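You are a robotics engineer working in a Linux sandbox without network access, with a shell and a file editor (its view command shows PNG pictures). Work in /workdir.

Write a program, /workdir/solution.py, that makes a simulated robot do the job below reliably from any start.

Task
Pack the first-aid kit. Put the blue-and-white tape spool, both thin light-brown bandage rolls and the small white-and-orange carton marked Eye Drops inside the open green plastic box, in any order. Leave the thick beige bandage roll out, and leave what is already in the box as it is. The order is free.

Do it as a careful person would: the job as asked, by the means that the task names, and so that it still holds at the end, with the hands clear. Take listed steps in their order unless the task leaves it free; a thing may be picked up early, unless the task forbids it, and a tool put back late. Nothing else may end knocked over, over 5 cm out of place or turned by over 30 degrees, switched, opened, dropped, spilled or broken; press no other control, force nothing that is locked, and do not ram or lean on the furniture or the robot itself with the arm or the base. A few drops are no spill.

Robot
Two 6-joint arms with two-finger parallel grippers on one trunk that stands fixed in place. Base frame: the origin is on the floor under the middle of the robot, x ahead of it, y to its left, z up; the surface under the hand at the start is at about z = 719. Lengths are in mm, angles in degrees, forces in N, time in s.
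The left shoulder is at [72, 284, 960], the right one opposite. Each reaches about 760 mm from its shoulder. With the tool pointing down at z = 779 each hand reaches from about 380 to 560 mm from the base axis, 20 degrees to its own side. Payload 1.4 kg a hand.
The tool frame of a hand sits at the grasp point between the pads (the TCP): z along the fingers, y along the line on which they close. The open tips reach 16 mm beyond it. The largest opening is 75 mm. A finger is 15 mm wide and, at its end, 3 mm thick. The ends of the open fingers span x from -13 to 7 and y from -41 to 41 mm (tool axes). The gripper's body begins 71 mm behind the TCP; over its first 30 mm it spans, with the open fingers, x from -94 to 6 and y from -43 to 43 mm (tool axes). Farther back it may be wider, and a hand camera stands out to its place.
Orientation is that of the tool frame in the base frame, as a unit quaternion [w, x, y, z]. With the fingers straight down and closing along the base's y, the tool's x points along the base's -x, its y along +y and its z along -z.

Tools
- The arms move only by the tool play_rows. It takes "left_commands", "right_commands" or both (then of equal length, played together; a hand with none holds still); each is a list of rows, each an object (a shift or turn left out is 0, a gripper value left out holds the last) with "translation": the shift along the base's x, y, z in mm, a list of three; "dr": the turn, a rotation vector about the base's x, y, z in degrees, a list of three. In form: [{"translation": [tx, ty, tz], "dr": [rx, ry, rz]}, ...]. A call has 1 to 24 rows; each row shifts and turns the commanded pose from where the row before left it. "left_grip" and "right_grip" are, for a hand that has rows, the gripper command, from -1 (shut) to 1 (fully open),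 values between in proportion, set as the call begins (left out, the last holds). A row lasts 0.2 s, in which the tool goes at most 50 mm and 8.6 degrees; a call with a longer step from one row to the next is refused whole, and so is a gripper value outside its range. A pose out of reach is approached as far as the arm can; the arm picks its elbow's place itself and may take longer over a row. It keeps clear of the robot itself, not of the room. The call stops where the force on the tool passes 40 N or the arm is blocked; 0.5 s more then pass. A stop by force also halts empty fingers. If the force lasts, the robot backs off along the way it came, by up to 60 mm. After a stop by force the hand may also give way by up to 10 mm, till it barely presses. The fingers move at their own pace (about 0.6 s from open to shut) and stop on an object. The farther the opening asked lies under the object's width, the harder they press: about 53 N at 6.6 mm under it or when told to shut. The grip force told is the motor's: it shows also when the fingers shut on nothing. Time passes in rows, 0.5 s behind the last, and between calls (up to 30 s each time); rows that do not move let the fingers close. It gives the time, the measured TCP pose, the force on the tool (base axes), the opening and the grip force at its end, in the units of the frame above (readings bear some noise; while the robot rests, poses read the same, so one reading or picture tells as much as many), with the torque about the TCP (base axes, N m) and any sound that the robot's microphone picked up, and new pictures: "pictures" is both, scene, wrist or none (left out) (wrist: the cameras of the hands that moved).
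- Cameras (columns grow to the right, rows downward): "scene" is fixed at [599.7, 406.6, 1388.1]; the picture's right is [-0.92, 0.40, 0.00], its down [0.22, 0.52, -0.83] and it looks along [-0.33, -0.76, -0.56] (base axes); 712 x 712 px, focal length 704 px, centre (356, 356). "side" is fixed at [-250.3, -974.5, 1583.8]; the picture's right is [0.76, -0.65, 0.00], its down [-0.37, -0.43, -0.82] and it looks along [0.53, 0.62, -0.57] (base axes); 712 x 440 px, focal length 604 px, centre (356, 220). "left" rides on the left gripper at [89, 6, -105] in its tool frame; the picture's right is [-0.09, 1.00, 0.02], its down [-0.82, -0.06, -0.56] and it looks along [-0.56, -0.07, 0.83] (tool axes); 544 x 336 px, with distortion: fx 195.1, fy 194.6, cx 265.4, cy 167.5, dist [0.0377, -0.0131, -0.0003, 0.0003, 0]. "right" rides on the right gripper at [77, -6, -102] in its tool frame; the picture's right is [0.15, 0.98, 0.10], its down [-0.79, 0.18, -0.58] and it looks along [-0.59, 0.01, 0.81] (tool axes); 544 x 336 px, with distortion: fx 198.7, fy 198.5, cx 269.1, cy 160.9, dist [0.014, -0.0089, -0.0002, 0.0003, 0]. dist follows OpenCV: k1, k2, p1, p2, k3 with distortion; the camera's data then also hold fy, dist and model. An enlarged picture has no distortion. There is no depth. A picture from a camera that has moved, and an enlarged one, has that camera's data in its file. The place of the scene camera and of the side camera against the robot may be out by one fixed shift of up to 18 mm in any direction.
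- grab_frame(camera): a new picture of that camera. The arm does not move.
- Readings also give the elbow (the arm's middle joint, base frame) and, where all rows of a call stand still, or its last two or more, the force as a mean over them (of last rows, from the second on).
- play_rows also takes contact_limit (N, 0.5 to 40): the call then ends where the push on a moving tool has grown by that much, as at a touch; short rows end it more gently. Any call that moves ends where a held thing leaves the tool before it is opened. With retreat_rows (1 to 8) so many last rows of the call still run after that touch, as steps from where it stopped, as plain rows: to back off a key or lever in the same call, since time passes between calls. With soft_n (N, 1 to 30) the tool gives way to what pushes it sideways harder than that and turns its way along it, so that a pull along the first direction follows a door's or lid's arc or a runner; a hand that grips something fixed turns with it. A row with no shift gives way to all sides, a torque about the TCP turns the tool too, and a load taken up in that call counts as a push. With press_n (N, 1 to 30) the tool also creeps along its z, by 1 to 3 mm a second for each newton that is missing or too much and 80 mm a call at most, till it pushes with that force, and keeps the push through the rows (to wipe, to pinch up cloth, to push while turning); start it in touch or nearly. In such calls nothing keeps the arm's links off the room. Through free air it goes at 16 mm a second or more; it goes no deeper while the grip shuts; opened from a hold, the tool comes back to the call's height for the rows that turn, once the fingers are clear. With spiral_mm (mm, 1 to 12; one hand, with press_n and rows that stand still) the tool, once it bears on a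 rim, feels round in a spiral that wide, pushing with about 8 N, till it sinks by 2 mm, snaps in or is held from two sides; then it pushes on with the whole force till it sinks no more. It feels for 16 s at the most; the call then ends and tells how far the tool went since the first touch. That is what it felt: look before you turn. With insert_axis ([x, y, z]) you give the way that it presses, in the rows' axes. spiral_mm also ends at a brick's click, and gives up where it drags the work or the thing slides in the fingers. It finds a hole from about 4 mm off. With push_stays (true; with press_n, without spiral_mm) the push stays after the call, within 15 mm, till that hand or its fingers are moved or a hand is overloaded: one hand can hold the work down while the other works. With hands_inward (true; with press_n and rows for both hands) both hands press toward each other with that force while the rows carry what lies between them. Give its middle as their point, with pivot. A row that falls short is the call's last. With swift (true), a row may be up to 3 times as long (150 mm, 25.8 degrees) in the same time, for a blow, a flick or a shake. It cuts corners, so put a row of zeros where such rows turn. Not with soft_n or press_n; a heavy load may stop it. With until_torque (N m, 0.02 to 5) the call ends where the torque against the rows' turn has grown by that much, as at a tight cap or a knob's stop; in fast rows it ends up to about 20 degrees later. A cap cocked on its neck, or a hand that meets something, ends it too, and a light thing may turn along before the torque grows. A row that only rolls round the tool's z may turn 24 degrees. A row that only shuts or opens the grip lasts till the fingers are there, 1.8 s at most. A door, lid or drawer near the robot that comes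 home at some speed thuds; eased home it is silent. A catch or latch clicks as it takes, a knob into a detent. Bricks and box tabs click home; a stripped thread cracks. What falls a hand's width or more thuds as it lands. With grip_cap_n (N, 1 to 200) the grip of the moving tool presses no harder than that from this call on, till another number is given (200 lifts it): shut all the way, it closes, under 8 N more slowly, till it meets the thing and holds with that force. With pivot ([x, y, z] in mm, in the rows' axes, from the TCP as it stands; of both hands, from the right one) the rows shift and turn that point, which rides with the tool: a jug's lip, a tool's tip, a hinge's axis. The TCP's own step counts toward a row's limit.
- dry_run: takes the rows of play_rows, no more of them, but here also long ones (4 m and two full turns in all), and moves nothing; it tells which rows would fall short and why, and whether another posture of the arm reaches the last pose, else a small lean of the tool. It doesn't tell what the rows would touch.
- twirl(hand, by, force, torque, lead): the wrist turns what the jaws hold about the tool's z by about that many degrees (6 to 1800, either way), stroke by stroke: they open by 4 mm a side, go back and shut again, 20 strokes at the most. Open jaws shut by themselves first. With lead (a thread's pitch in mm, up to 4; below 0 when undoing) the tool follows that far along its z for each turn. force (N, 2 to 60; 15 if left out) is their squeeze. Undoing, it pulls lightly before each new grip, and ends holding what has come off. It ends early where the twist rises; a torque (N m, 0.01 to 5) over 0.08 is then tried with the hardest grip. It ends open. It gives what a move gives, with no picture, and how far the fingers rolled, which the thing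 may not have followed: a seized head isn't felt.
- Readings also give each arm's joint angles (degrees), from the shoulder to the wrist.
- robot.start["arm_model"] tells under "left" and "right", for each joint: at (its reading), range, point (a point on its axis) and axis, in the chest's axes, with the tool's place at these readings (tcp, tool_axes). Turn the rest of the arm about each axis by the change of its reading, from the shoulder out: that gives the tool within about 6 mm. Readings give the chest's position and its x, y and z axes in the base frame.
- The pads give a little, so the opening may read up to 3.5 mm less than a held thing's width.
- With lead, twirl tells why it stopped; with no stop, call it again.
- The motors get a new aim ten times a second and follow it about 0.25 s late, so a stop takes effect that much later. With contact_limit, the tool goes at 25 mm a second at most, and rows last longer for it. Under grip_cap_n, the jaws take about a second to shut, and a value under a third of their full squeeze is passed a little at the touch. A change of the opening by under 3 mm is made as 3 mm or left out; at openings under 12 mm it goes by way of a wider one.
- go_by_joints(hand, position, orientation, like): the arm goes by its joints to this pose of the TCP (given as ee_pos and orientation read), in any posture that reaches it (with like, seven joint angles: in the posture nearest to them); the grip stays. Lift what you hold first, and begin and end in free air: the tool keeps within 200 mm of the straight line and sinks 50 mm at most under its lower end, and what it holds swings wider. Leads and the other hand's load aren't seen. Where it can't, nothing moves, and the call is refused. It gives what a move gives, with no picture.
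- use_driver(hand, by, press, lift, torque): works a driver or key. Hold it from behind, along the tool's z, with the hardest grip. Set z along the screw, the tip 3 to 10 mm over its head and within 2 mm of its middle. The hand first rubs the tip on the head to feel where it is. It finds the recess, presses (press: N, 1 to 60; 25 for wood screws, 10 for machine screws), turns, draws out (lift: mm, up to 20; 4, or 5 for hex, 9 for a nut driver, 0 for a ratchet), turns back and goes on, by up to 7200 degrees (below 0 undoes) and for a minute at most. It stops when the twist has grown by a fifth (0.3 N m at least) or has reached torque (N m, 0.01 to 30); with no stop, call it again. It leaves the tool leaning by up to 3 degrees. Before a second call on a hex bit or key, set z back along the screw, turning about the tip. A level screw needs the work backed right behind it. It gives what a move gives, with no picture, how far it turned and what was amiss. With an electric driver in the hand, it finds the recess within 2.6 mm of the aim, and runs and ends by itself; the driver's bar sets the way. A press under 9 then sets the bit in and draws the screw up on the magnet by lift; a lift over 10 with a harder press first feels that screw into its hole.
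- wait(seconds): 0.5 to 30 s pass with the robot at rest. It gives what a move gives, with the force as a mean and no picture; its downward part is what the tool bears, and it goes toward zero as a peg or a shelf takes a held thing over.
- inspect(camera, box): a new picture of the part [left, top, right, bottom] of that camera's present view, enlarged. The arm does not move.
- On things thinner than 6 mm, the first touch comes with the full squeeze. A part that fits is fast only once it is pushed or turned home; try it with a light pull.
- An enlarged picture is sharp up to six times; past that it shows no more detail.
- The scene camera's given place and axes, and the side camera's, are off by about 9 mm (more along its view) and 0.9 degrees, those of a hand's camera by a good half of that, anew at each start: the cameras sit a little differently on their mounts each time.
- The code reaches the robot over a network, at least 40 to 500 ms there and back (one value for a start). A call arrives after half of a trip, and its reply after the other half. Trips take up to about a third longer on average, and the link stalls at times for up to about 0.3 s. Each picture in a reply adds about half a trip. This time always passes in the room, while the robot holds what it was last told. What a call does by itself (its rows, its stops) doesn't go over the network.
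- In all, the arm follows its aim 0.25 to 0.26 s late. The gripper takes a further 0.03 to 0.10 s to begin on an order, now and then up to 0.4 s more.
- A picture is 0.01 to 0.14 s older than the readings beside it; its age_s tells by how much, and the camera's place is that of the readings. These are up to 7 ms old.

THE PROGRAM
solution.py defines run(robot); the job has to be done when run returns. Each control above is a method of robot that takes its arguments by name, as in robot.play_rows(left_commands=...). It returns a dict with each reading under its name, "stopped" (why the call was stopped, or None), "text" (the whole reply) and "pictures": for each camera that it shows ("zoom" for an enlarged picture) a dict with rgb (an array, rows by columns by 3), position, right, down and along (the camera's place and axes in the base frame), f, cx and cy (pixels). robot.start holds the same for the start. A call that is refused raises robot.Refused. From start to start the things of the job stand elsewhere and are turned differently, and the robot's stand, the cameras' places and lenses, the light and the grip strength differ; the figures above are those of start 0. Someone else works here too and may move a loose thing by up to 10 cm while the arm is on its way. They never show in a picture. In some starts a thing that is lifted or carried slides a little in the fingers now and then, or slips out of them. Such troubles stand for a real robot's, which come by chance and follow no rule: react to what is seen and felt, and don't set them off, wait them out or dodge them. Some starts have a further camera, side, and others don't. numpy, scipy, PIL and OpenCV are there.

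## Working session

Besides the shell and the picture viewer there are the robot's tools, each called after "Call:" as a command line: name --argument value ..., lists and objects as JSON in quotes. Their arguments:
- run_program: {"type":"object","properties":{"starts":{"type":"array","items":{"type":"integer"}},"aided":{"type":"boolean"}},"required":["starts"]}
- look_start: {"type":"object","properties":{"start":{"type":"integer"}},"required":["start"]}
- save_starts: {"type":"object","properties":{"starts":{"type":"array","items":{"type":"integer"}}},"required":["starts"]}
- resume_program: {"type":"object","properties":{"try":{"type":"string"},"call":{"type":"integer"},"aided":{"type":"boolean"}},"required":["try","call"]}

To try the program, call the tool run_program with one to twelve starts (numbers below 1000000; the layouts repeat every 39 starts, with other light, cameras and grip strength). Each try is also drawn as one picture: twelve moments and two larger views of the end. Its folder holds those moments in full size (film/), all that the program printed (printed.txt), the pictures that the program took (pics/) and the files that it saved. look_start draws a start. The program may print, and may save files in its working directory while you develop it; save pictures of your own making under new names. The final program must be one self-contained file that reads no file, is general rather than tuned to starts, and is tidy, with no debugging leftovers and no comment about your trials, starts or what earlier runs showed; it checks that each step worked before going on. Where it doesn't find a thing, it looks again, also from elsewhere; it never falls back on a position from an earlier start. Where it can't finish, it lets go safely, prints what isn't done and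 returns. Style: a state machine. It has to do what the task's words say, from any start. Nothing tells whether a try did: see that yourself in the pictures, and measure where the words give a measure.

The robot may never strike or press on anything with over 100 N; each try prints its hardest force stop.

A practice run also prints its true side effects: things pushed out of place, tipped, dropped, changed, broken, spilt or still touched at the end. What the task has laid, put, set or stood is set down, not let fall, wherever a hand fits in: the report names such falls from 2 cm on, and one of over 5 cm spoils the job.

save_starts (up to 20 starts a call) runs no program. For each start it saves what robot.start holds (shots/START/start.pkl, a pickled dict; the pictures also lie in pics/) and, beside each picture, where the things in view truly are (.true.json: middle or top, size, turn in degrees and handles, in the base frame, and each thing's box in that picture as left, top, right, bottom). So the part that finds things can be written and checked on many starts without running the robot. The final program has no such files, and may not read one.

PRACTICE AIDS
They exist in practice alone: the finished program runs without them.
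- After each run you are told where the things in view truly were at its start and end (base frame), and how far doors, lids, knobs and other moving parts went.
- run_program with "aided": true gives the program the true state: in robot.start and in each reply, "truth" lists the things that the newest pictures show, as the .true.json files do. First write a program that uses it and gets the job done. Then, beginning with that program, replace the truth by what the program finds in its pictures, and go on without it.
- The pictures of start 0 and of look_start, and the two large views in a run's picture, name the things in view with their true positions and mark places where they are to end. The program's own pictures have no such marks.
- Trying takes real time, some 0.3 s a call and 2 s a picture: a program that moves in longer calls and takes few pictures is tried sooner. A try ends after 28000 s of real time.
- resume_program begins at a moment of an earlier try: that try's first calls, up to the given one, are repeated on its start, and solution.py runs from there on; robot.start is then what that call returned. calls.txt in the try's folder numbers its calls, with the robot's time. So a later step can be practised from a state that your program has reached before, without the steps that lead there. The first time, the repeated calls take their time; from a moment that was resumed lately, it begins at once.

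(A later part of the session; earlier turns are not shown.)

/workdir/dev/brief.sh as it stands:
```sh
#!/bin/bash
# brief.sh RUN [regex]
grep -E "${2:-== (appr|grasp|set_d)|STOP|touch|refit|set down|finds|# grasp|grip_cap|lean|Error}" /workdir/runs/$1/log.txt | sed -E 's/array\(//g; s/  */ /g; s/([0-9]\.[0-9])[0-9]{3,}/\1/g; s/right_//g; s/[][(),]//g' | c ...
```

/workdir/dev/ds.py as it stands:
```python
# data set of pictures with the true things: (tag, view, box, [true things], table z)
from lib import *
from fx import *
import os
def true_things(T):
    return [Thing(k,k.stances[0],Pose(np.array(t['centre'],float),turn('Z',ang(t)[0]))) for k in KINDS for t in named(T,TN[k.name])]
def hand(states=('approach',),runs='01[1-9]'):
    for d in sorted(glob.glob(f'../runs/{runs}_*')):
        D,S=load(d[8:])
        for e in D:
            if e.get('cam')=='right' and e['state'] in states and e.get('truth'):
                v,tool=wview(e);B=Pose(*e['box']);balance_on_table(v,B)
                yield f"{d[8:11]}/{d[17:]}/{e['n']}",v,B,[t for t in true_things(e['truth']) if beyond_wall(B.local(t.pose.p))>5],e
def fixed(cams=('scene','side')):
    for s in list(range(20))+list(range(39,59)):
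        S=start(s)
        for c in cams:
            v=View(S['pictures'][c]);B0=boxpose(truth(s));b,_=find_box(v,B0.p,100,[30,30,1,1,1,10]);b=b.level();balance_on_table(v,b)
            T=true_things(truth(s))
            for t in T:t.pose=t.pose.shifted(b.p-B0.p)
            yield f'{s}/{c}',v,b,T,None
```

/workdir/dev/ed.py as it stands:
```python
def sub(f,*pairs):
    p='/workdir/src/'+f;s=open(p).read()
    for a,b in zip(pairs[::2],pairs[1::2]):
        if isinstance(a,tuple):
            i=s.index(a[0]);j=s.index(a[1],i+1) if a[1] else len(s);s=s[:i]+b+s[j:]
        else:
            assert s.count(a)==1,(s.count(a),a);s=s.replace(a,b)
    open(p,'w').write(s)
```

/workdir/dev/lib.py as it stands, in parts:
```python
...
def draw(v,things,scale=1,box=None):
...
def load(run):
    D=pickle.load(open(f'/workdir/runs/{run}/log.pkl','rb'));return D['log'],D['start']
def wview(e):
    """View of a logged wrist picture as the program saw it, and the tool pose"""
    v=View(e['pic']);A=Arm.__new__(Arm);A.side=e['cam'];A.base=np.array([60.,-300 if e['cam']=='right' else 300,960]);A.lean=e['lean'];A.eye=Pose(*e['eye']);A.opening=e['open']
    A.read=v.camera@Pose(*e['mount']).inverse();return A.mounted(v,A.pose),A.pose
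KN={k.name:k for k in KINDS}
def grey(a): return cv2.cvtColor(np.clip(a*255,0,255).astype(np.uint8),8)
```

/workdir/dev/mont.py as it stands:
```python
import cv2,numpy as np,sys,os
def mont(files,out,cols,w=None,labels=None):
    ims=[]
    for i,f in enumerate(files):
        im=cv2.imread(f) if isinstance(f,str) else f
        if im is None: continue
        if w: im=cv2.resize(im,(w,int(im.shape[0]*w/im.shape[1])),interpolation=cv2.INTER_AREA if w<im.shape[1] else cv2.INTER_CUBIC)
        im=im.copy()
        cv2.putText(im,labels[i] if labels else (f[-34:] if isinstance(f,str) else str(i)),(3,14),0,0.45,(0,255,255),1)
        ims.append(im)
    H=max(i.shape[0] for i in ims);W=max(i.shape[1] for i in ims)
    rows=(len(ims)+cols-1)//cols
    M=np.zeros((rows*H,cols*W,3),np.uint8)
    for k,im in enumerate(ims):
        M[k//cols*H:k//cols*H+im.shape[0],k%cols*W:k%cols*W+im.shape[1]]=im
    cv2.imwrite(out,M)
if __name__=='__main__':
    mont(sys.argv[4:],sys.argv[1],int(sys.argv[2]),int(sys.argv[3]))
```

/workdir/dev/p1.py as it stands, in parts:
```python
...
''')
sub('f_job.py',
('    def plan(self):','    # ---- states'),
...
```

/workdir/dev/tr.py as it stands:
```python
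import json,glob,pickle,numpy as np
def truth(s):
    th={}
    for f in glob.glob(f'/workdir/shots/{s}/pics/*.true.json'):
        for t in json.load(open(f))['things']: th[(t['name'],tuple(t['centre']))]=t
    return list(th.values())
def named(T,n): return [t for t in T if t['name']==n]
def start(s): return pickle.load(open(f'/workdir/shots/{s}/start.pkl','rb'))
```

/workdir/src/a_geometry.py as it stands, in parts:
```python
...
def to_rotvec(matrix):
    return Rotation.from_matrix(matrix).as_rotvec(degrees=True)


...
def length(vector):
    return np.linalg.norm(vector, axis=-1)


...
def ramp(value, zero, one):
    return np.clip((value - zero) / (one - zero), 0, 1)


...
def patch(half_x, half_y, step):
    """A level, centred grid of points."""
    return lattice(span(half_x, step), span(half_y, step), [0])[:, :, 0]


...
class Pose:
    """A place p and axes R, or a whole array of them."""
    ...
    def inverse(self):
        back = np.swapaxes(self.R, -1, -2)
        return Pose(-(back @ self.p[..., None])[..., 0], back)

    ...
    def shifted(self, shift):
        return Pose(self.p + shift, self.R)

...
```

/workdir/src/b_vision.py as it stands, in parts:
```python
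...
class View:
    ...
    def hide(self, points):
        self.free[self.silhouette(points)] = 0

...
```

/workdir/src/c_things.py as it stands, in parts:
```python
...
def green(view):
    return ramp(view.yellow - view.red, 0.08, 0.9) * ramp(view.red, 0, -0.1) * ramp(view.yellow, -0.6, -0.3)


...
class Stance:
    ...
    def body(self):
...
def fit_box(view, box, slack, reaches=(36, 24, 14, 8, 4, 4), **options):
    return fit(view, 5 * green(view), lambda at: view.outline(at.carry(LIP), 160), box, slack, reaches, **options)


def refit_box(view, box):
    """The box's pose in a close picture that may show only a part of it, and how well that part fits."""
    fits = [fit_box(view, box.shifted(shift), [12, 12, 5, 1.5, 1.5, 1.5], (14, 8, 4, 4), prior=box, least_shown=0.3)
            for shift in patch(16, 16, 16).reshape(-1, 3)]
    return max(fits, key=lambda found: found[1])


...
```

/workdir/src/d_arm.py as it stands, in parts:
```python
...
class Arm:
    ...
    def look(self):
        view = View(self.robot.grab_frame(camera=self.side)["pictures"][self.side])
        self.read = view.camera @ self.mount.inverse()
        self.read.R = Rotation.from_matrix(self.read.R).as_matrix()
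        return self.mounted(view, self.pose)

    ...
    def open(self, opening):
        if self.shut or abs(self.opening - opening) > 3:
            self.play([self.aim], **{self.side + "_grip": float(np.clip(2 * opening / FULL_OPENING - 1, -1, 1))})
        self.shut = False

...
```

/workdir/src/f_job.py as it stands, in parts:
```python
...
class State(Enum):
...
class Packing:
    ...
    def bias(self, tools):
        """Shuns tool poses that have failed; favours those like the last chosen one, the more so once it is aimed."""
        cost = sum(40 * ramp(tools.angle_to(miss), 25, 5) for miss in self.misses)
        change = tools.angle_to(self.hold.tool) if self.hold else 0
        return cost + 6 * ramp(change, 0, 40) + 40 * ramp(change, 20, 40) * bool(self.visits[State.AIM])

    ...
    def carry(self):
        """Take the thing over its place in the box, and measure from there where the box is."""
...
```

```bash
cd /workdir/dev; bash brief.sh 021_start121 '== set_d|touch|set down|refit|gain'; cat show.py | head -30; python show.py 021_start121 3 540 set_down maps
```

```text
 # gain 0.0
 # set down 6.77 24.0 60.0 22.6 70.0 0.0 0.0 149.0 36.0 45.0 503.0
 # refit 0.98 -1.6 -8.5 3.2  1.1 2.5 -0.3
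== set_down bandage roll
 # touch 3.68  3.4 -2.5 1.7
 # gain 2925.0
 # set down 17.83  16.0 -25.0 24.0 90.0 -6.0 0.0 153.0 26.0 31.0 454.0
 # refit 1.0 -1.0 -4.8 -0.5  0.6 1.9 -0.5
== set_down eye-drop carton
 # touch 6.16  6.6 -0.1 4.1
 # gain 2601.0
 # set down 1.39 -28.0 15.0 50.0 100.0 10.0 0.0 148.0 4.0 26.0 492.0
 # refit 1.0  0.5 -6.0 2.4 0.4 1.1 0.5
== set_down bandage roll
 # touch 4.95  4.4 -0.2 -7.0
 # gain 2637.0
 # set down 21.07  8.0 -80.0 46.0 90.0 0.0 18.0 156.0 20.0 37.0 428.0
 # refit 0.81  33.5 -0.6 -29.8  1.1 -0.0 -0.0
== set_down tape spool
 # touch 6.5  5.3 -1.7 25.0
 # set down 47.6  12.0 -30.0 56.1 90.0 0.0 0.0 140.0 30.0 30.0 404.0
 # refit 1.0  0.4 -2.9 -0.2  0.2 1.9 -0.3
== set_down tape spool
 # touch 5.35  4.4 -0.5 -10.1
 # gain 7245.0
# show.py RUN COLS WIDTH n... (mN = height map after call N; 'maps' = all last scan views + maps; state names allowed)
from lib import *
D=pickle.load(open(f'/workdir/runs/{sys.argv[1]}/log.pkl','rb'))['log'];ims=[];lab=[]
def bright(rgb): return np.clip(rgb[...,::-1]*max(1,105/np.percentile(rgb,60)),0,255).astype(np.uint8)
def mapim(e):
    p=[x for x in D if 'pic' in x and x['n']<=e['n']][-1];v=View(p['pic']);B=find_box(v,p['box'][0],200,[30,30,10,4,4,10])[0]
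    G=B.carry(patch(73,119,.75)+22*UP);o=bright(v.sample(v.rgb,G))
    return np.vstack([o,cv2.resize(cv2.applyColorMap((e['H']*3.4).astype(np.uint8),cv2.COLORMAP_TURBO),o.shape[1::-1],interpolation=0)])
for a in sys.argv[4:]:
    for e in D:
        if 'pic' in e and (a==str(e['n']) or a==e['state']): ims.append(bright(e['pic']['rgb']));lab.append(f"{e['n']} {e['state']}")
        if 'H' in e and a in('maps',f"m{e['n']}"): ims.append(mapim(e));lab.append(f"map {e['n']}")
mont(ims,'/workdir/view/a.png',int(sys.argv[2]),int(sys.argv[3]),lab)
```

View /workdir/view/a.png

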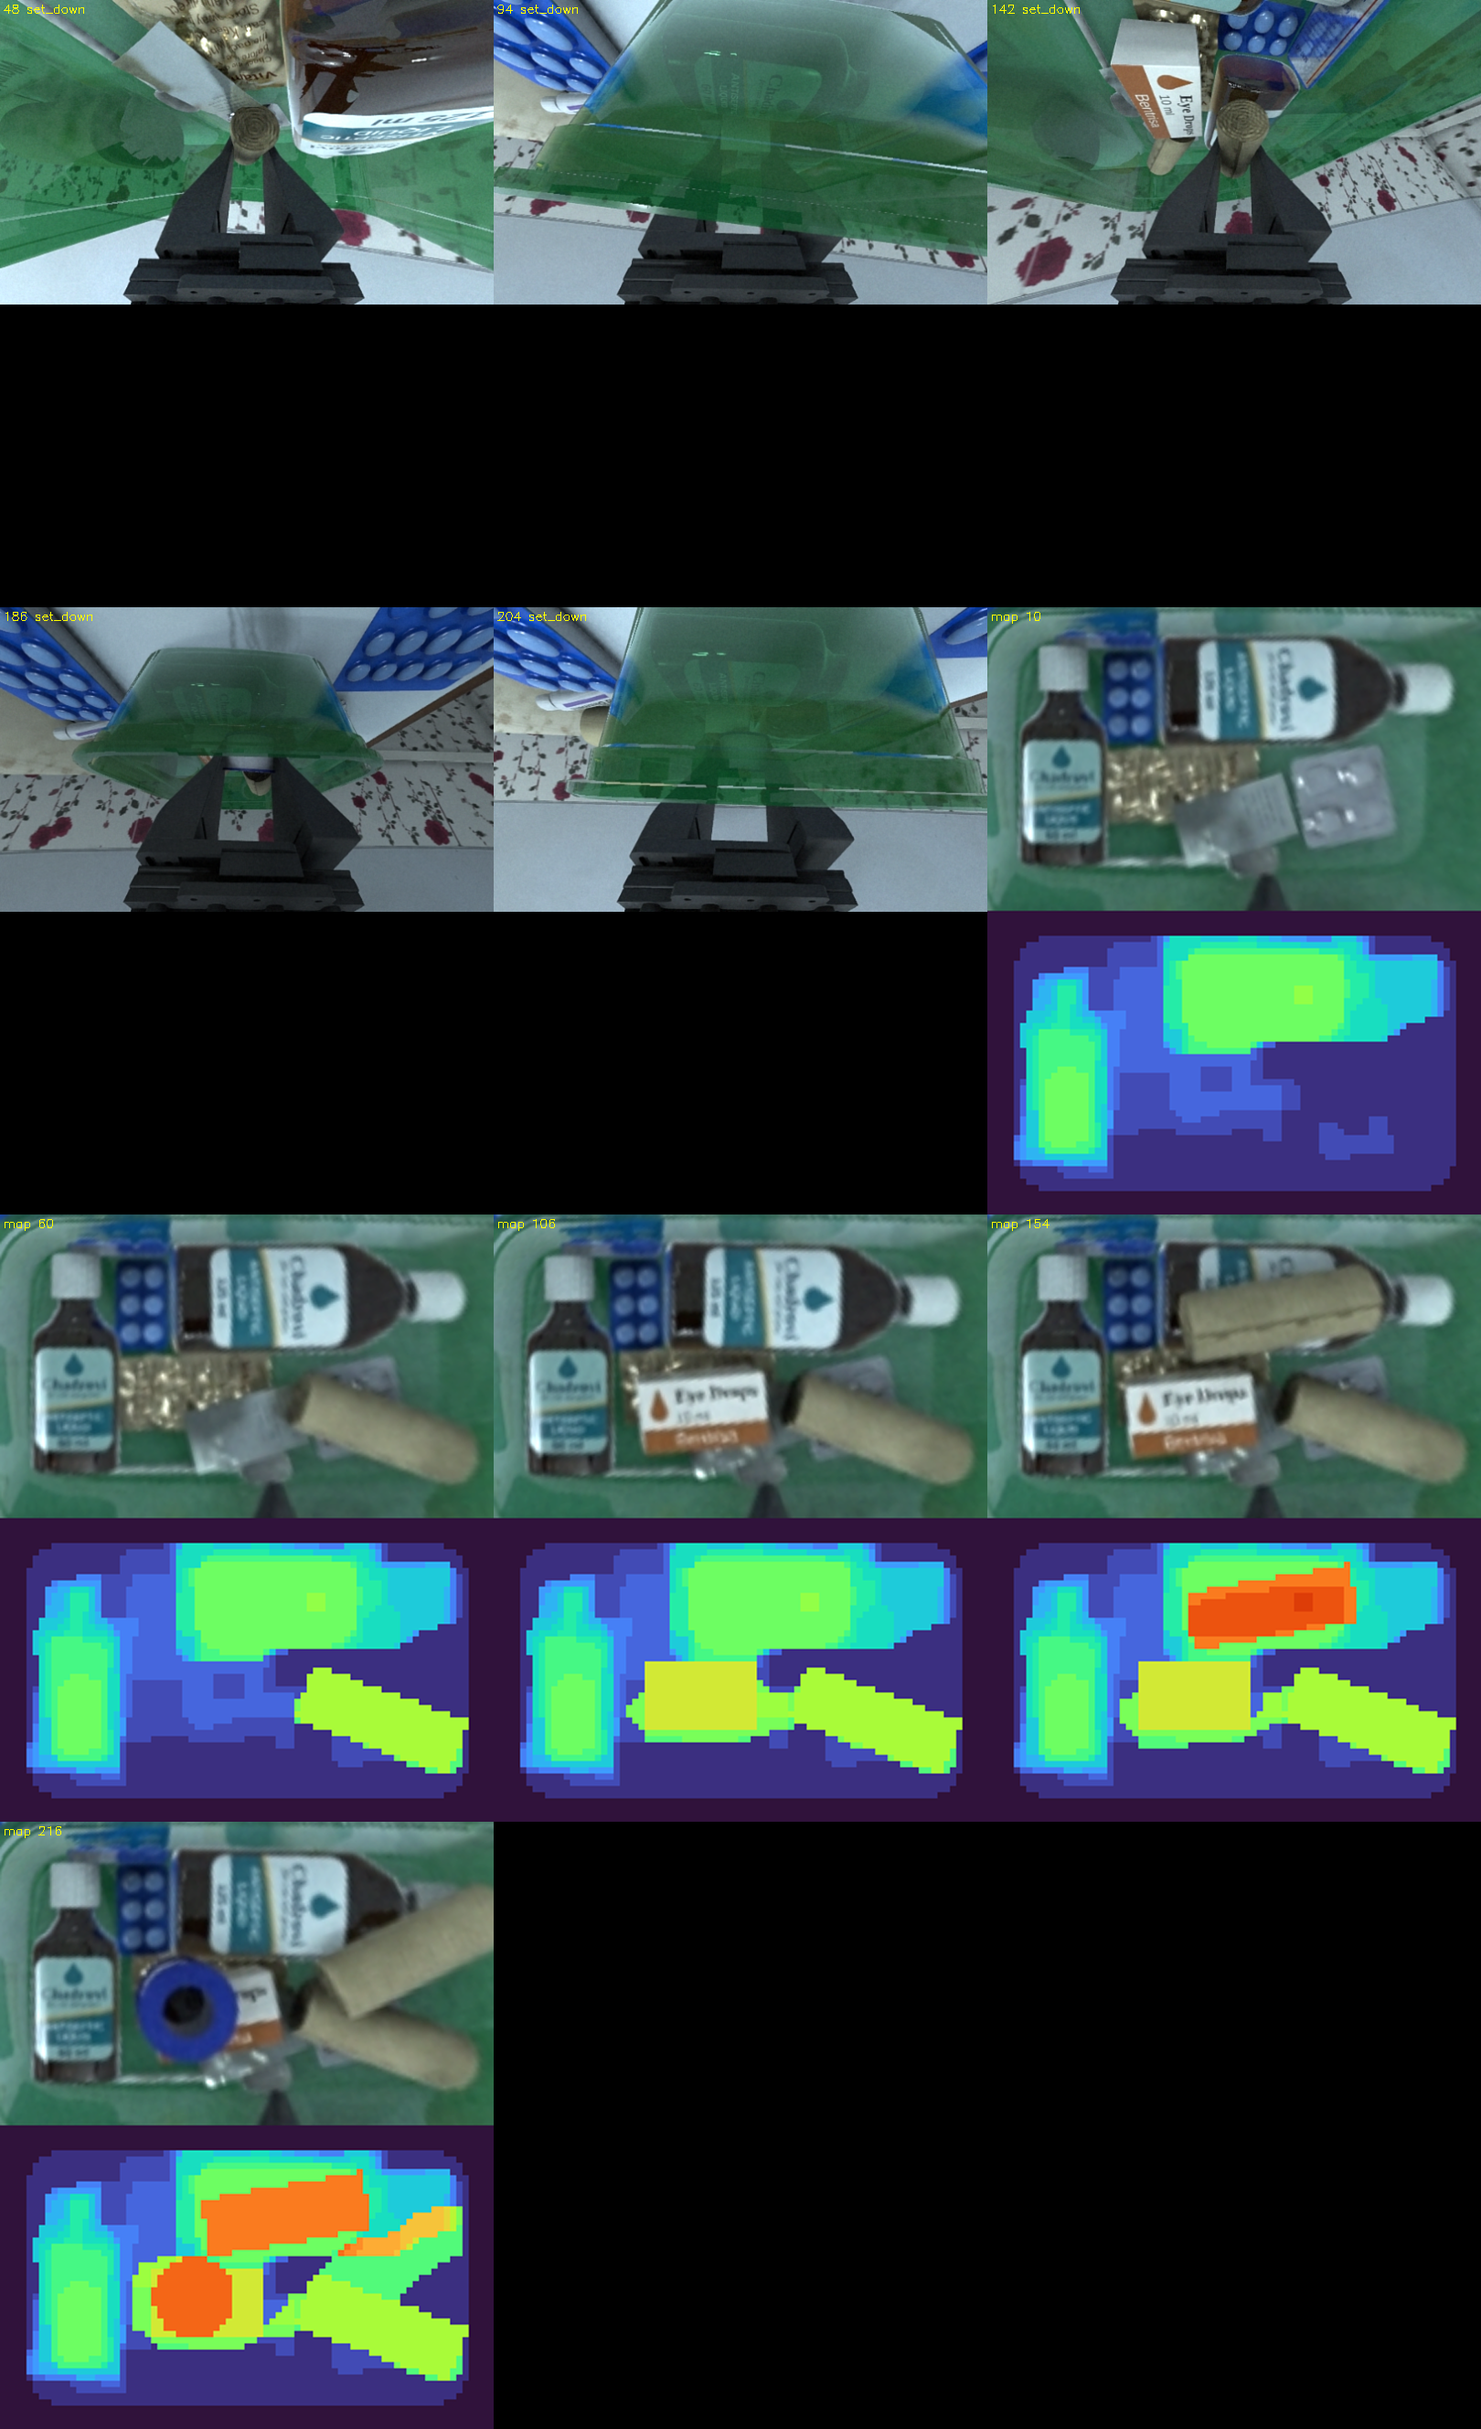

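```bash
cd /workdir/dev; cat lib.py | head -50; cat e52.py; grep -h "# refit" ../runs/01[89]*/log.txt ../runs/02*/log.txt | sed -E 's/[][]/ /g' | awk '{d=sqrt($4*$4+$5*$5+$6*$6); if (d>14 || $3<0.9) print $0}'; bash brief.sh 021_start122 '== set_d|touch|set down|refit|gain'
```

```text
import glob,sys
sys.path.insert(0,'/workdir/dev')
for _f in sorted(glob.glob('/workdir/src/[a-y]_*.py')): exec(compile(open(_f).read(),_f,'exec'))
from tr import *
from mont import mont
import time,pickle
np.set_printoptions(precision=1,suppress=True,linewidth=200,floatmode='fixed',sign=' ')
TN={'bandage roll':'bandage roll','eye-drop carton':'eye drop carton','tape spool':'tape spool'}
def draw(v,things,scale=1,box=None):
    im=cv2.resize(np.clip(v.rgb[...,::-1]*(110/np.median(v.rgb)),0,255).astype(np.uint8),None,fx=scale,fy=scale)
    for t in things:
        P=v.outline(t.pose.carry(t.stance.marked),40)[0];U=((v.project(P)+.5)*scale).astype(int)
        for u in U: cv2.circle(im,tuple(u),0,(0,255,255),-1)
        cv2.putText(im,f'{t.kind.name[0]}{t.score:.2f}',tuple(U.max(0)),0,.4,(0,255,0),1)
    if box is not None:
        for u in ((v.project(v.outline(box.carry(LIP),120)[0])+.5)*scale).astype(int): cv2.circle(im,tuple(u),0,(255,0,255),-1)
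    return im
def load(run):
    D=pickle.load(open(f'/workdir/runs/{run}/log.pkl','rb'));return D['log'],D['start']
def wview(e):
    """View of a logged wrist picture as the program saw it, and the tool pose"""
    v=View(e['pic']);A=Arm.__new__(Arm);A.side=e['cam'];A.base=np.array([60.,-300 if e['cam']=='right' else 300,960]);A.lean=e['lean'];A.eye=Pose(*e['eye']);A.opening=e['open']
    A.read=v.camera@Pose(*e['mount']).inverse();return A.mounted(v,A.pose),A.pose
KN={k.name:k for k in KINDS}
def grey(a): return cv2.cvtColor(np.clip(a*255,0,255).astype(np.uint8),8)
from lib import *
from fx import *
from ds import true_things
ims=[];lab=[]
for run in sys.argv[2:]:
    D,S=load(run)
    for e in D:
        if e.get('cam')=='right' and e['kind'] and e['kind'][0]==sys.argv[1] and e['state'] in('approach','aim','carry','set_down'):
            v,tool=wview(e);K=KN[e['kind']];o=Pose(*e['thing'])
            st=[s for s in (K.stances[0],K.stances[0].turned,K.stances[1]) if np.allclose(s.size,e['stance'])][0]
            if e['state'] in('carry','set_down'): o=tool@Pose(*e['grip']).inverse()
            c=named(e['truth'],TN[e['kind']])
            print(run,e['n'],e['state'],'open',e['open'],'est',o.p,'true',[(t['centre'],t.get('size'),np.round(ang(t))) for t in c],'lean',e['lean'])
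            ims.append(draw(v,[Thing(K,st,o)],1));lab.append(f"{run[9:]} {e['n']} {e['state']}")
mont(ims,'/workdir/view/a.png',3,None,lab)
   # refit 0.9   -0.2 -14.1   5.1    0.4 -2.4 -0.2 
   # refit 0.94  12.6 -8.9  0.3    0.3 -2.2 -0.2 
   # refit 0.95    3.1 -13.8  -6.1    0.2 -0.3  1.3 
   # refit 0.98   -2.5 -12.8  -6.6   -0.5 -1.0  1.2 
   # refit 0.93   -8.8 -10.7 -12.0   0.5 0.4 1.5 
   # refit 1.0    2.5 -11.4  12.8    1.4  0.4 -0.1 
   # refit 0.84   2.4 -2.0 -2.9   0.1 0.2 0.2 
   # refit 0.97  16.6  0.0  4.0    1.9  0.2 -0.3 
   # refit 0.86   4.3  2.8 -2.3   -0.7  0.0 -0.1 
   # refit 0.8  -0.6 -8.5 -0.2    0.2  1.5 -0.2 
   # refit 0.99  14.8  2.0  4.1   2.0 0.1 0.6 
   # refit 0.89  6.1 1.0 8.8    0.6 -2.9  0.1 
   # refit 1.0    9.2 -15.5  -1.4   -0.3  1.1  1.1 
   # refit 0.84   -0.2 -12.1  -3.9   -0.3  0.8  0.5 
   # refit 0.94   -1.6 -13.5   3.6    0.5 -1.5 -0.4 
   # refit 0.87  11.5 -8.7 -5.7   -0.6 -2.0 -0.2 
   # refit 0.85  5.2 3.7 1.4   -1.2  0.8  0.8 
   # refit 0.86  5.0 0.5 1.7   -0.3 -1.0 -0.3 
   # refit 0.88   1.7 -3.9 -5.6    1.0  1.7 -0.3 
   # refit 0.89  -1.5 -3.4 -3.1   -1.2  0.2 -0.2 
   # refit 0.81   33.5  -0.6 -29.8    1.1 -0.0 -0.0 
   # refit 0.93   16.1   8.5 -21.7   -0.5  1.7 -0.3 
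   # refit 0.81   1.8  0.4 -1.9   0.8 1.6 0.1 
   # refit 0.88    1.3 -12.7   0.0   -1.1 -0.2  0.4 
 # gain 0.0
 # set down 0.98 24.0 60.0 22.1 60.0 0.0 0.0 159.0 31.0 59.0 482.0
 # refit 0.97 -2.4 -3.8 5.3  1.9 2.7 -0.4
== set_down bandage roll
 # touch 5.88  4.3 -2.8 -4.7
 # gain 3168.0
 # set down 12.16  20.0 -15.0 27.0 90.0 0.0 0.0 172.0 3.0 31.0 491.0
 # refit 0.93  16.1 8.5 -21.7 -0.5 1.7 -0.3
== set_down eye-drop carton
 # touch 0.64 -3.4 -3.6 27.9
 # set down 42.16  20.0 -15.0 27.0 90.0 0.0 0.0 172.0 3.0 31.0 491.0
 # refit 0.92 8.1 0.5 1.7  1.0 1.4 -0.3
== set_down eye-drop carton
 # touch -4.41  3.9 -0.6 5.8
 # gain 2799.0
 # set down 1.0 -28.0 15.0 50.0 100.0 10.0 0.0 158.0 -3.0 24.0 490.0
 # refit 0.96  3.5 -1.4 4.0 0.8 0.6 0.6
== set_down bandage roll
 # touch 4.67  3.8 0.2 -2.1
 # gain 2997.0
 # set down 2.27  4.0 -80.0 46.0 90.0 0.0 6.0 158.0 17.0 39.0 387.0
 # refit 0.81  1.8 0.4 -1.9 0.8 1.6 0.1
== set_down tape spool
 # touch 4.57  6.3 -2.2 -7.7
 # gain 2097.0
```

```bash
cd /workdir/dev; cat > e70.py <<'E'
from lib import *
from multiprocessing import Pool
def views(run):
    D,S=load(run);out=[]
    for e in D:
        if e.get('cam') in('right','left') and e['state']=='carry':
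            v,tool=wview(e);K=KN[e['kind']]
            st=[s for s in (K.stances[0],K.stances[0].turned,K.stances[1]) if np.allclose(s.size,e['stance'],atol=1.1)][0]
            v.hide((tool@Pose(*e['grip']).inverse()).carry(1.2*st.body()))
            out.append((e,v,Pose(*e['box'])))
    return out
def one(run):
    out=[]
    try: V=views(run)
    except Exception as x: return []
    for e,v,box in V:
        b,s=refit_box(v,box)
        out.append((run,e['n'],e['kind'][0],s,b.p-box.p,to_rotvec(b.R@box.R.T)))
    return out
if __name__=='__main__':
    runs=[r.split('/')[-1] for r in sorted(glob.glob('/workdir/runs/01[5-9]_*')+glob.glob('/workdir/runs/02*_*'))]
    R=sum(Pool(8).map(one,runs),[])
    d=np.array([r[4] for r in R]);s=np.array([r[3] for r in R]);print(len(R),'mean',d.mean(0),'std',d.std(0),'support',np.percentile(s*100,[0,5,25,50]))
    for r in R:
        if length(r[4])>17 or abs(r[4][2])>11 or r[3]<0.8: print(*r[:3],round(r[3],2),*r[4:])
E
nproc; time python e70.py
cat > e71.py <<'E'
from e70 import *
ims=[];lab=[]
for a in sys.argv[1:]:
    run,n=a.split(':')
    for e,v,box in views(run):
        if e['n']!=int(n): continue
        fits=[fit_box(v, box.shifted(shift), [12, 12, 5, 1.5, 1.5, 1.5], (14, 8, 4, 4), prior=box, least_shown=0.3) for shift in patch(16, 16, 16).reshape(-1, 3)]
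        for b,s in fits: print(a,round(s,2),b.p-box.p,to_rotvec(b.R@box.R.T))
        b,s=refit_box(v,box)
        ims+=[draw(v,[],1,box),draw(v,[],1,b),grey(green(v)*v.free)];lab+=[a+' prior','fit','green']
mont(ims,'/workdir/view/a.png',3,None,lab)
E
grep -B1 "refit 0.81   33\|refit 0.93   16" ../runs/021_start12[12]/log.txt
```

```text
2/workdir/dev/e70.py:23: RuntimeWarning: Mean of empty slice.
  d=np.array([r[4] for r in R]);s=np.array([r[3] for r in R]);print(len(R),'mean',d.mean(0),'std',d.std(0),'support',np.percentile(s*100,[0,5,25,50]))
numpy/_core/_methods.py:144: RuntimeWarning: invalid value encountered in scalar divide
  ret = ret.dtype.type(ret / rcount)
numpy/_core/_methods.py:222: RuntimeWarning: Degrees of freedom <= 0 for slice
  ret = _var(a, axis=axis, dtype=dtype, out=out, ddof=ddof,
numpy/_core/_methods.py:180: RuntimeWarning: invalid value encountered in divide
  arrmean = um.true_divide(arrmean, div, out=arrmean,
numpy/_core/_methods.py:214: RuntimeWarning: invalid value encountered in scalar divide
  ret = ret.dtype.type(ret / rcount)
Traceback (most recent call last):
  File "/workdir/dev/e70.py", line 23, in <module>
    d=np.array([r[4] for r in R]);s=np.array([r[3] for r in R]);print(len(R),'mean',d.mean(0),'std',d.std(0),'support',np.percentile(s*100,[0,5,25,50]))
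                                                                                                                       ~~~~~~~~~~~~~^^^^^^^^^^^^^^^^^^^
IndexError: index -1 is out of bounds for axis 0 with size 0

real	0m1.705s
user	0m1.488s
sys	0m1.293s
```

```bash
cd /workdir/dev; ls ../runs | tail -30 | tr '\n' ' '; python -c "
from e70 import *
print(len(views('021_start121')))" 2>&1 | tail -5;  grep -B1 "refit 0.81\|refit 0.93" ../runs/021_start12[12]/log.txt
```

```text
017_start58 017_start80 017_start82 017_start83 017_start84 018_start58 018_start85 018_start86 018_start87 019_start58 019_start86 019_start88 019_start89 019_start90 019_start91 019_start92 019_start93 019_start94 019_start97 020_start119 020_start95 020_start96 021_start117 021_start118 021_start119 021_start120 021_start121 021_start122 021_start123 021_start134               ~~~~~^^^^^^^^^^^^^^^^
  File "/workdir/dev/e70.py", line 8, in views
    st=[s for s in (K.stances[0],K.stances[0].turned,K.stances[1]) if np.allclose(s.size,e['stance'],atol=1.1)][0]
                                                     ~~~~~~~~~^^^
IndexError: tuple index out of range
../runs/021_start121/log.txt-  173 picture right
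../runs/021_start121/log.txt:   # refit 0.81 [ 33.5  -0.6 -29.8] [ 1.1 -0.0 -0.0]
--
../runs/021_start122/log.txt-  78 picture right
../runs/021_start122/log.txt:   # refit 0.93 [ 16.1   8.5 -21.7] [-0.5  1.7 -0.3]
--
../runs/021_start122/log.txt-  183 picture right
../runs/021_start122/log.txt:   # refit 0.81 [ 1.8  0.4 -1.9] [0.8 1.6 0.1]
```

```bash
cd /workdir/dev; sed -i 's/K.stances\[1\]/K.stances[-1]/; s/Pool(8)/Pool(2)/' e70.py; time python e70.py; python e71.py 021_start121:173 021_start122:78
```

```text
202 mean [ 3.4 -3.4  0.4] std [ 5.9  4.7  5.2] support [ 79.6  85.7  93.9  97.4]
015_start49 31 b 0.97 [ 17.4   1.0   4.1] [ 1.8 -0.2  0.9]
017_start56 164 t 0.8 [ 39.7  -6.1 -30.1] [-0.3 -2.8 -0.2]
017_start83 171 t 0.87 [ 31.3   0.3 -29.1] [ 2.8 -0.9 -0.2]
018_start85 265 t 0.93 [ -8.9 -10.7 -11.9] [ 0.5  0.4  1.5]
018_start87 60 b 1.0 [  2.6 -11.4  12.8] [ 1.3  0.4 -0.1]
019_start88 32 b 0.99 [16.7 -0.1  4.0] [ 1.9  0.2 -0.4]
019_start94 29 b 1.0 [  9.2 -15.5  -1.4] [-0.4  1.1  1.1]
021_start121 173 t 0.8 [ 33.4  -0.6 -29.7] [ 1.1 -0.0 -0.1]
021_start121:173 0.21 [ -3.9 -19.8  -0.9] [-0.3  0.3  1.3]
021_start121:173 0.77 [ 3.2 -4.9 -1.0] [ 0.4  1.2 -0.3]
021_start121:173 0.65 [-14.0   9.3  -0.7] [ 0.4  0.4 -0.1]
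021_start121:173 0.73 [ 3.3 -5.2 -0.7] [-0.0  1.4 -0.2]
021_start121:173 0.73 [ 3.2 -5.1 -0.8] [ 0.0  1.5 -0.2]
021_start121:173 0.73 [ 3.2 -5.2 -0.8] [-0.0  1.5 -0.2]
021_start121:173 0.73 [ 3.2 -5.2 -0.7] [-0.0  1.4 -0.2]
021_start121:173 0.73 [ 3.2 -5.2 -0.8] [-0.0  1.4 -0.2]
021_start121:173 0.8 [ 33.4  -0.6 -29.7] [ 1.1 -0.0 -0.1]
021_start122:78 0.24 [ -5.8 -17.8  -0.7] [ 0.1 -0.3  1.3]
021_start122:78 0.71 [13.6 -7.9 -0.1] [ 1.4  1.8  0.1]
021_start122:78 0.72 [-7.7 11.7  0.2] [ 0.9  0.8 -0.3]
021_start122:78 0.92 [ 5.4 -0.7  0.2] [ 1.1  1.7 -0.1]
021_start122:78 0.92 [ 5.4 -0.7  0.2] [ 1.1  1.7 -0.1]
021_start122:78 0.92 [ 5.4 -0.7  0.2] [ 1.1  1.7 -0.1]
021_start122:78 0.66 [11.8 -6.5  0.1] [ 1.2  1.8  0.0]
021_start122:78 0.92 [ 5.4 -0.7  0.2] [ 1.1  1.7 -0.1]
021_start122:78 0.92 [ 16.1   8.5 -21.7] [-0.5  1.7 -0.3]
real	0m6.257s
user	0m10.439s
sys	0m0.849s
```

View /workdir/view/a.png

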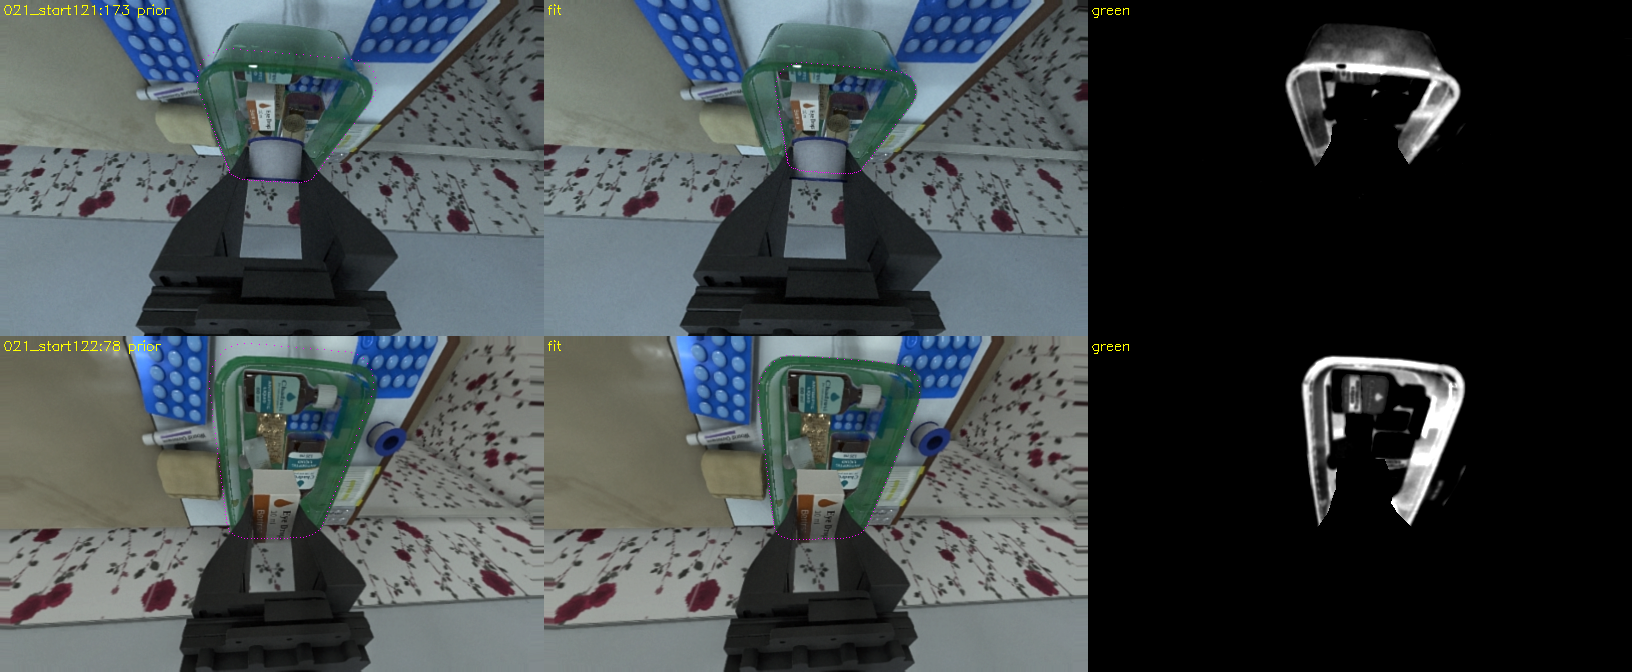

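```bash
cd /workdir/dev; python - <<'E'
from ed import sub
sub('b_vision.py','xxxx','xxxx') if False else None
sub('c_things.py','''            for shift in patch(16, 16, 16).reshape(-1, 3)]
    return max(fits, key=lambda found: found[1])''','''            for shift in patch(16, 16, 16).reshape(-1, 3)]
    return max(fits, key=lambda found: found[1] - length((found[0].p - box.p) / [70, 70, 35]) ** 2)''')
E
python e70.py; bash brief.sh 021_start119 '==|# grasp|finds|refine' 200 | sed -n '14,62p'
```

```text
202 mean [ 3.0 -3.4  0.8] std [ 4.5  4.7  3.6] support [ 76.6  85.7  93.9  97.4]
015_start49 31 b 0.97 [ 17.5   1.0   4.1] [ 1.8 -0.3  0.9]
017_start56 164 t 0.79 [ 5.4 -3.8  0.1] [-0.7 -0.7  0.1]
018_start85 265 t 0.93 [ -8.7 -10.6 -11.9] [ 0.5  0.4  1.6]
018_start87 60 b 1.0 [  2.5 -11.3  12.8] [ 1.3  0.4 -0.1]
019_start88 32 b 0.99 [16.7 -0.1  4.0] [ 1.9  0.2 -0.4]
019_start94 29 b 1.0 [  9.1 -15.5  -1.3] [-0.4  1.1  1.1]
021_start121 173 t 0.77 [ 3.2 -4.9 -1.0] [ 0.4  1.2 -0.3]
== set_down bandage roll
== scan_box bandage roll
== choose bandage roll
== approach eye-drop carton
 # grasp None
== change_arms eye-drop carton
== check_box eye-drop carton
== scan_box eye-drop carton
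== choose eye-drop carton
== approach eye-drop carton
 # grasp 65 31.0 -15.0  218.7 -359.1 754.9 192.0 6.0 -25.0 234.0
 # finds 'e' 0.94  229.3 -345.5 740.7 15.0
 # grasp 58 184 31.0 -15.0  229.2 -345.5 759.0 192.0 4.0 -20.0 246.0
== aim eye-drop carton
 # refine 0.82 1.6 3.0 1.5 -0.0 0.0 0.8
 # grasp 55 201 31.0 -12.0  229.7 -342.4 760.5 190.0 4.0 -21.0 237.0
== grasp eye-drop carton
== carry eye-drop carton
== set_down eye-drop carton
== scan_box eye-drop carton
== choose eye-drop carton
== approach bandage roll
 # grasp 90 28.0 -20.0 229.2 -89.7 745.8 190.0 -19.0 72.0 284.0
 # finds 'b' 0.89 240.6 -76.7 744.4 141.0
 # grasp 68 28.0 42.0 245.6 -80.4 751.2  198.0 -41.0 -112.0 313.0
== approach bandage roll
 # grasp 62 28.0 42.0 245.6 -80.4 751.2  198.0 -41.0 -112.0 313.0
 # finds 'b' 0.72 232.7 -82.7 744.0 141.0
 # grasp 79 28.0 -15.0 233.0 -82.1 754.3 188.0 -15.0 73.0 290.0
== approach bandage roll
 # grasp 73 28.0 -15.0 233.0 -82.1 754.3 188.0 -15.0 73.0 290.0
 # finds 'b' 0.89 242.7 -75.7 746.4 138.0
 # grasp 59 28.0 45.0 247.7 -79.7 752.9  199.0 -43.0 -112.0 315.0
== approach bandage roll
 # grasp 53 28.0 45.0 247.7 -79.7 752.9  199.0 -43.0 -112.0 315.0
 # finds 'b' 0.66 230.9 -82.8 743.4 141.0
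 # grasp 81 28.0 -15.0 231.3 -82.3 753.7 188.0 -15.0 73.0 289.0
== approach bandage roll
 # grasp 75 28.0 -15.0 231.3 -82.3 753.7 188.0 -15.0 73.0 289.0
 # finds 'b' 0.85 242.1 -76.0 745.5 140.0
 # grasp 65 28.0 42.0 247.1 -79.8 752.2  198.0 -41.0 -111.0 313.0
== approach bandage roll
 # grasp 59 28.0 42.0 247.1 -79.8 752.2  198.0 -41.0 -111.0 313.0
 # finds 'b' 0.77 230.3 -82.9 741.2 141.0
 # grasp 86 28.0 -18.0 230.9 -82.6 751.5 189.0 -17.0 72.0 292.0
== approach bandage roll
== choose bandage roll
== approach bandage roll
 # grasp 80 28.0 -18.0 230.9 -82.6 751.5 189.0 -17.0 72.0 292.0
```

```bash
cd /workdir/dev; python - <<'E'
from ed import sub
sub('f_job.py','''favours those like the last chosen one, the more so once it is aimed."""''','''favours those like the last chosen one, the more so with each look."""''',
'''        return cost + 6 * ramp(change, 0, 40) + 40 * ramp(change, 20, 40) * bool(self.visits[State.AIM])''',
'''        looks = self.visits[State.APPROACH] - 1 + 2 * self.visits[State.AIM]
        return cost + 6 * ramp(change, 0, 40) + 20 * looks * ramp(change, 20, 40)''')
E
for r in 118 120; do bash brief.sh 021_start$r '==|# grasp|finds|refine' 200 | grep -A14 -m1 'approach eye'; done; cat e62.py
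```

```text
== approach eye-drop carton
 # grasp 73 103 31.0 -25.0  255.1 -211.9 739.7 202.0 -4.0 -0.0 325.0
 # finds 'e' 0.98  245.0 -190.0 736.3 16.0
 # grasp 81 126 31.0 -28.0  246.6 -190.2 746.4 204.0 -7.0 4.0 333.0
== approach eye-drop carton
 # grasp 80 126 31.0 -28.0  246.6 -190.2 746.4 204.0 -7.0 4.0 333.0
 # finds 'e' 1.0  243.5 -191.8 740.8 15.0
 # grasp 80 129 31.0 -25.0  244.8 -192.1 751.0 201.0 -7.0 5.0 321.0
== aim eye-drop carton
 # refine 0.0 0.0 0.0 0.0 -0.0 -0.0 -0.0
== approach eye-drop carton
 # grasp 79 169 31.0 -25.0  244.8 -192.1 751.0 201.0 -7.0 5.0 321.0
 # finds 'e' 0.91  316.6 -154.1 737.1 15.0
 # grasp 43 128 31.0 -5.0  315.3 -154.4 747.3 182.0 -0.0 11.0 327.0
== approach eye-drop carton
== approach eye-drop carton
 # grasp 20 75 31.0 10.0  368.5 -227.9 752.4 169.0 -3.0 -18.0 294.0
 # finds 'e' 0.95  373.3 -223.2 746.1 33.0
 # grasp 20 81 31.0 10.0  370.7 -224.9 755.6 169.0 -3.0 -18.0 297.0
== aim eye-drop carton
 # refine 0.0 0.0 0.0 0.0  0.0 -0.0 0.0
== approach eye-drop carton
 # grasp 20 121 31.0 10.0  370.7 -224.9 755.6 169.0 -3.0 -18.0 297.0
 # finds 'e' 0.94  399.8 -163.3 743.7 36.0
 # grasp 20 121 31.0 10.0  397.2 -165.2 753.3 169.0 -2.0 -13.0 340.0
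== approach eye-drop carton
 # grasp 20 121 31.0 10.0  397.2 -165.2 753.3 169.0 -2.0 -13.0 340.0
 # finds 'e' 0.99  398.4 -163.6 746.4 36.0
 # grasp 20 121 31.0 10.0  395.9 -165.5 756.0 169.0 -2.0 -13.0 339.0
== aim eye-drop carton
from lib import *
from fx import *
from e53 import stance_of
ims=[];lab=[]
D,S=load(sys.argv[1])
for e in D:
    if e.get('cam')=='right' and e['kind'] and e['kind'][0]==sys.argv[2] and e['state'] in sys.argv[3:]:
        v,tool=wview(e);K=KN[e['kind']];t=Thing(K,stance_of(e),Pose(*e['thing']));balance_on_table(v,Pose(*e['box']));t.pose,t.score=refine(v,t)
        print(e['n'],e['state'],t.pose.p,[c['centre'] for c in named(e['truth'],TN[e['kind']])],e['box'][0])
        v.rgb=(v.rgb*(.6+.4*v.free[...,None])).astype(np.uint8);ims.append(draw(v,[t],1)[:220,100:440]);lab.append(f"{e['n']} {e['state']}")
mont(ims,'/workdir/view/a.png',5,None,lab)
```

```bash
cd /workdir/dev; python - <<'E'
import glob,re,numpy as np
G={}
for f in sorted(glob.glob('../runs/01[3-9]_*/log.txt')+glob.glob('../runs/02*/log.txt')):
    k=None
    for l in open(f):
        if l.startswith('== set_down'): k=l[12:].strip()
        m=re.match(r'\s+# gain ([\d.]+)',l)
        if m and k: G.setdefault(k,[]).append((float(m[1]),f.split('/')[2]));k=None
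for k,v in G.items(): print(k,len(v),sorted(v)[:6],np.median([a for a,_ in v]))
E
awk 'length>120 && !/#DBG/ {print FILENAME": "FNR": "$0}' ../src/[a-y]_*.py
```

```text
bandage roll 129 [(0.0, '015_start51'), (0.0, '016_start58'), (0.0, '016_start79'), (0.0, '016_start80'), (225.0, '016_start51'), (270.0, '014_start15')] 2952.0
eye-drop carton 64 [(1089.0, '018_start58'), (1107.0, '013_start9'), (1305.0, '017_start58'), (1305.0, '019_start93'), (1341.0, '013_start8'), (1350.0, '014_start43')] 1782.0
tape spool 64 [(396.0, '014_start16'), (1053.0, '020_start95'), (1359.0, '016_start58'), (1566.0, '014_start54'), (1638.0, '017_start58'), (1647.0, '018_start58')] 1876.5
../src/e_plan.py: 41:         cost = sum(0.2 * (view.sample(image, points) > 0.3) * (level > CELL) for (view, points), image in zip(planes, bare))
../src/e_plan.py: 67:             differences = [np.abs(now - np.roll(then, (i, j), (0, 1))) @ [1.5, 1.5, 1] for i in (-1, 0, 1) for j in (-1, 0, 1)]
../src/e_plan.py: 95:         """A cost for how far rolls in these places can roll, for what they meet on the way, and for how far they fall."""
../src/e_plan.py: 220:     costs = (arm.strain(tools) + arm.strain(above) + np.interp(pitch, PITCHES, pitch_costs) + bias(tools) + 25 * screened
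../src/e_plan.py: 255:         off_contents = np.where(outside > 0, local[..., 2] - CLUTTER_HEIGHT, contents.look_up(contents.distances, local))
```

```bash
cd /workdir/dev; for r in 015_start51 016_start58 016_start79 016_start80 016_start51 014_start15 014_start16; do echo $r $(grep -E "== set_down|# gain|# touch" ../runs/$r/log.txt | sed -E 's/== set_down (.).*/| \1/; s/ *# gain/g/; s/.*touch.* (-?[0-9.]+)\]/t\1/' | tr '\n' ' '); done; python - <<'E'
import glob,re,numpy as np
G=[]
for f in sorted(glob.glob('../runs/01[3-9]_*/log.txt')+glob.glob('../runs/02*/log.txt')):
    k=None
    for l in open(f):
        if l.startswith('== set_down b'): k=l[12:].strip()
        m=re.match(r'\s+# gain ([\d.]+)',l)
        if m and k: G.append((float(m[1]),f.split('/')[2]));k=None
print(sorted(G)[6:14])
E
```

```text
015_start51 g 0.0 | b t2.3 g 2889.0 | b t-3.3 g 0.0 | e t0.2 g 1566.0 | t t-3.1 g 1746.0
016_start58 g 0.0 | b t-6.5 g 2970.0 | b t-0.4 g 0.0 | e t2.6 g 1737.0 | t t21.7 g 1359.0
016_start79 g 0.0 | b t5.2 g 2934.0 | b t0.1 g 0.0 | e t3.5 g 1521.0 | t t0.5 g 1773.0
016_start80 g 0.0 | b t7.3 g 3294.0 | b t14.7 g 0.0 | e t0.8 g 1665.0 | t t-2.5 g 1953.0
016_start51 g 0.0 | b t3.9 g 2871.0 | b t-7.3 g 225.0 | e t3.1 g 1512.0 | t t-4.7 g 1854.0
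014_start15 g 0.0 | b t5.8 g 2799.0 | b t-0.8 g 270.0 | e t4.1 g 1575.0 | t t-2.1 g 1899.0
014_start16 g 0.0 | b t7.2 g 3294.0 | b t-0.1 g 1458.0 | e t-2.9 g 1647.0 | t t-0.2 g 396.0
[(351.0, '014_start18'), (360.0, '015_start44'), (495.0, '015_start52'), (513.0, '018_start87'), (522.0, '015_start47'), (648.0, '013_start19'), (666.0, '014_start43'), (864.0, '016_start53')]
```

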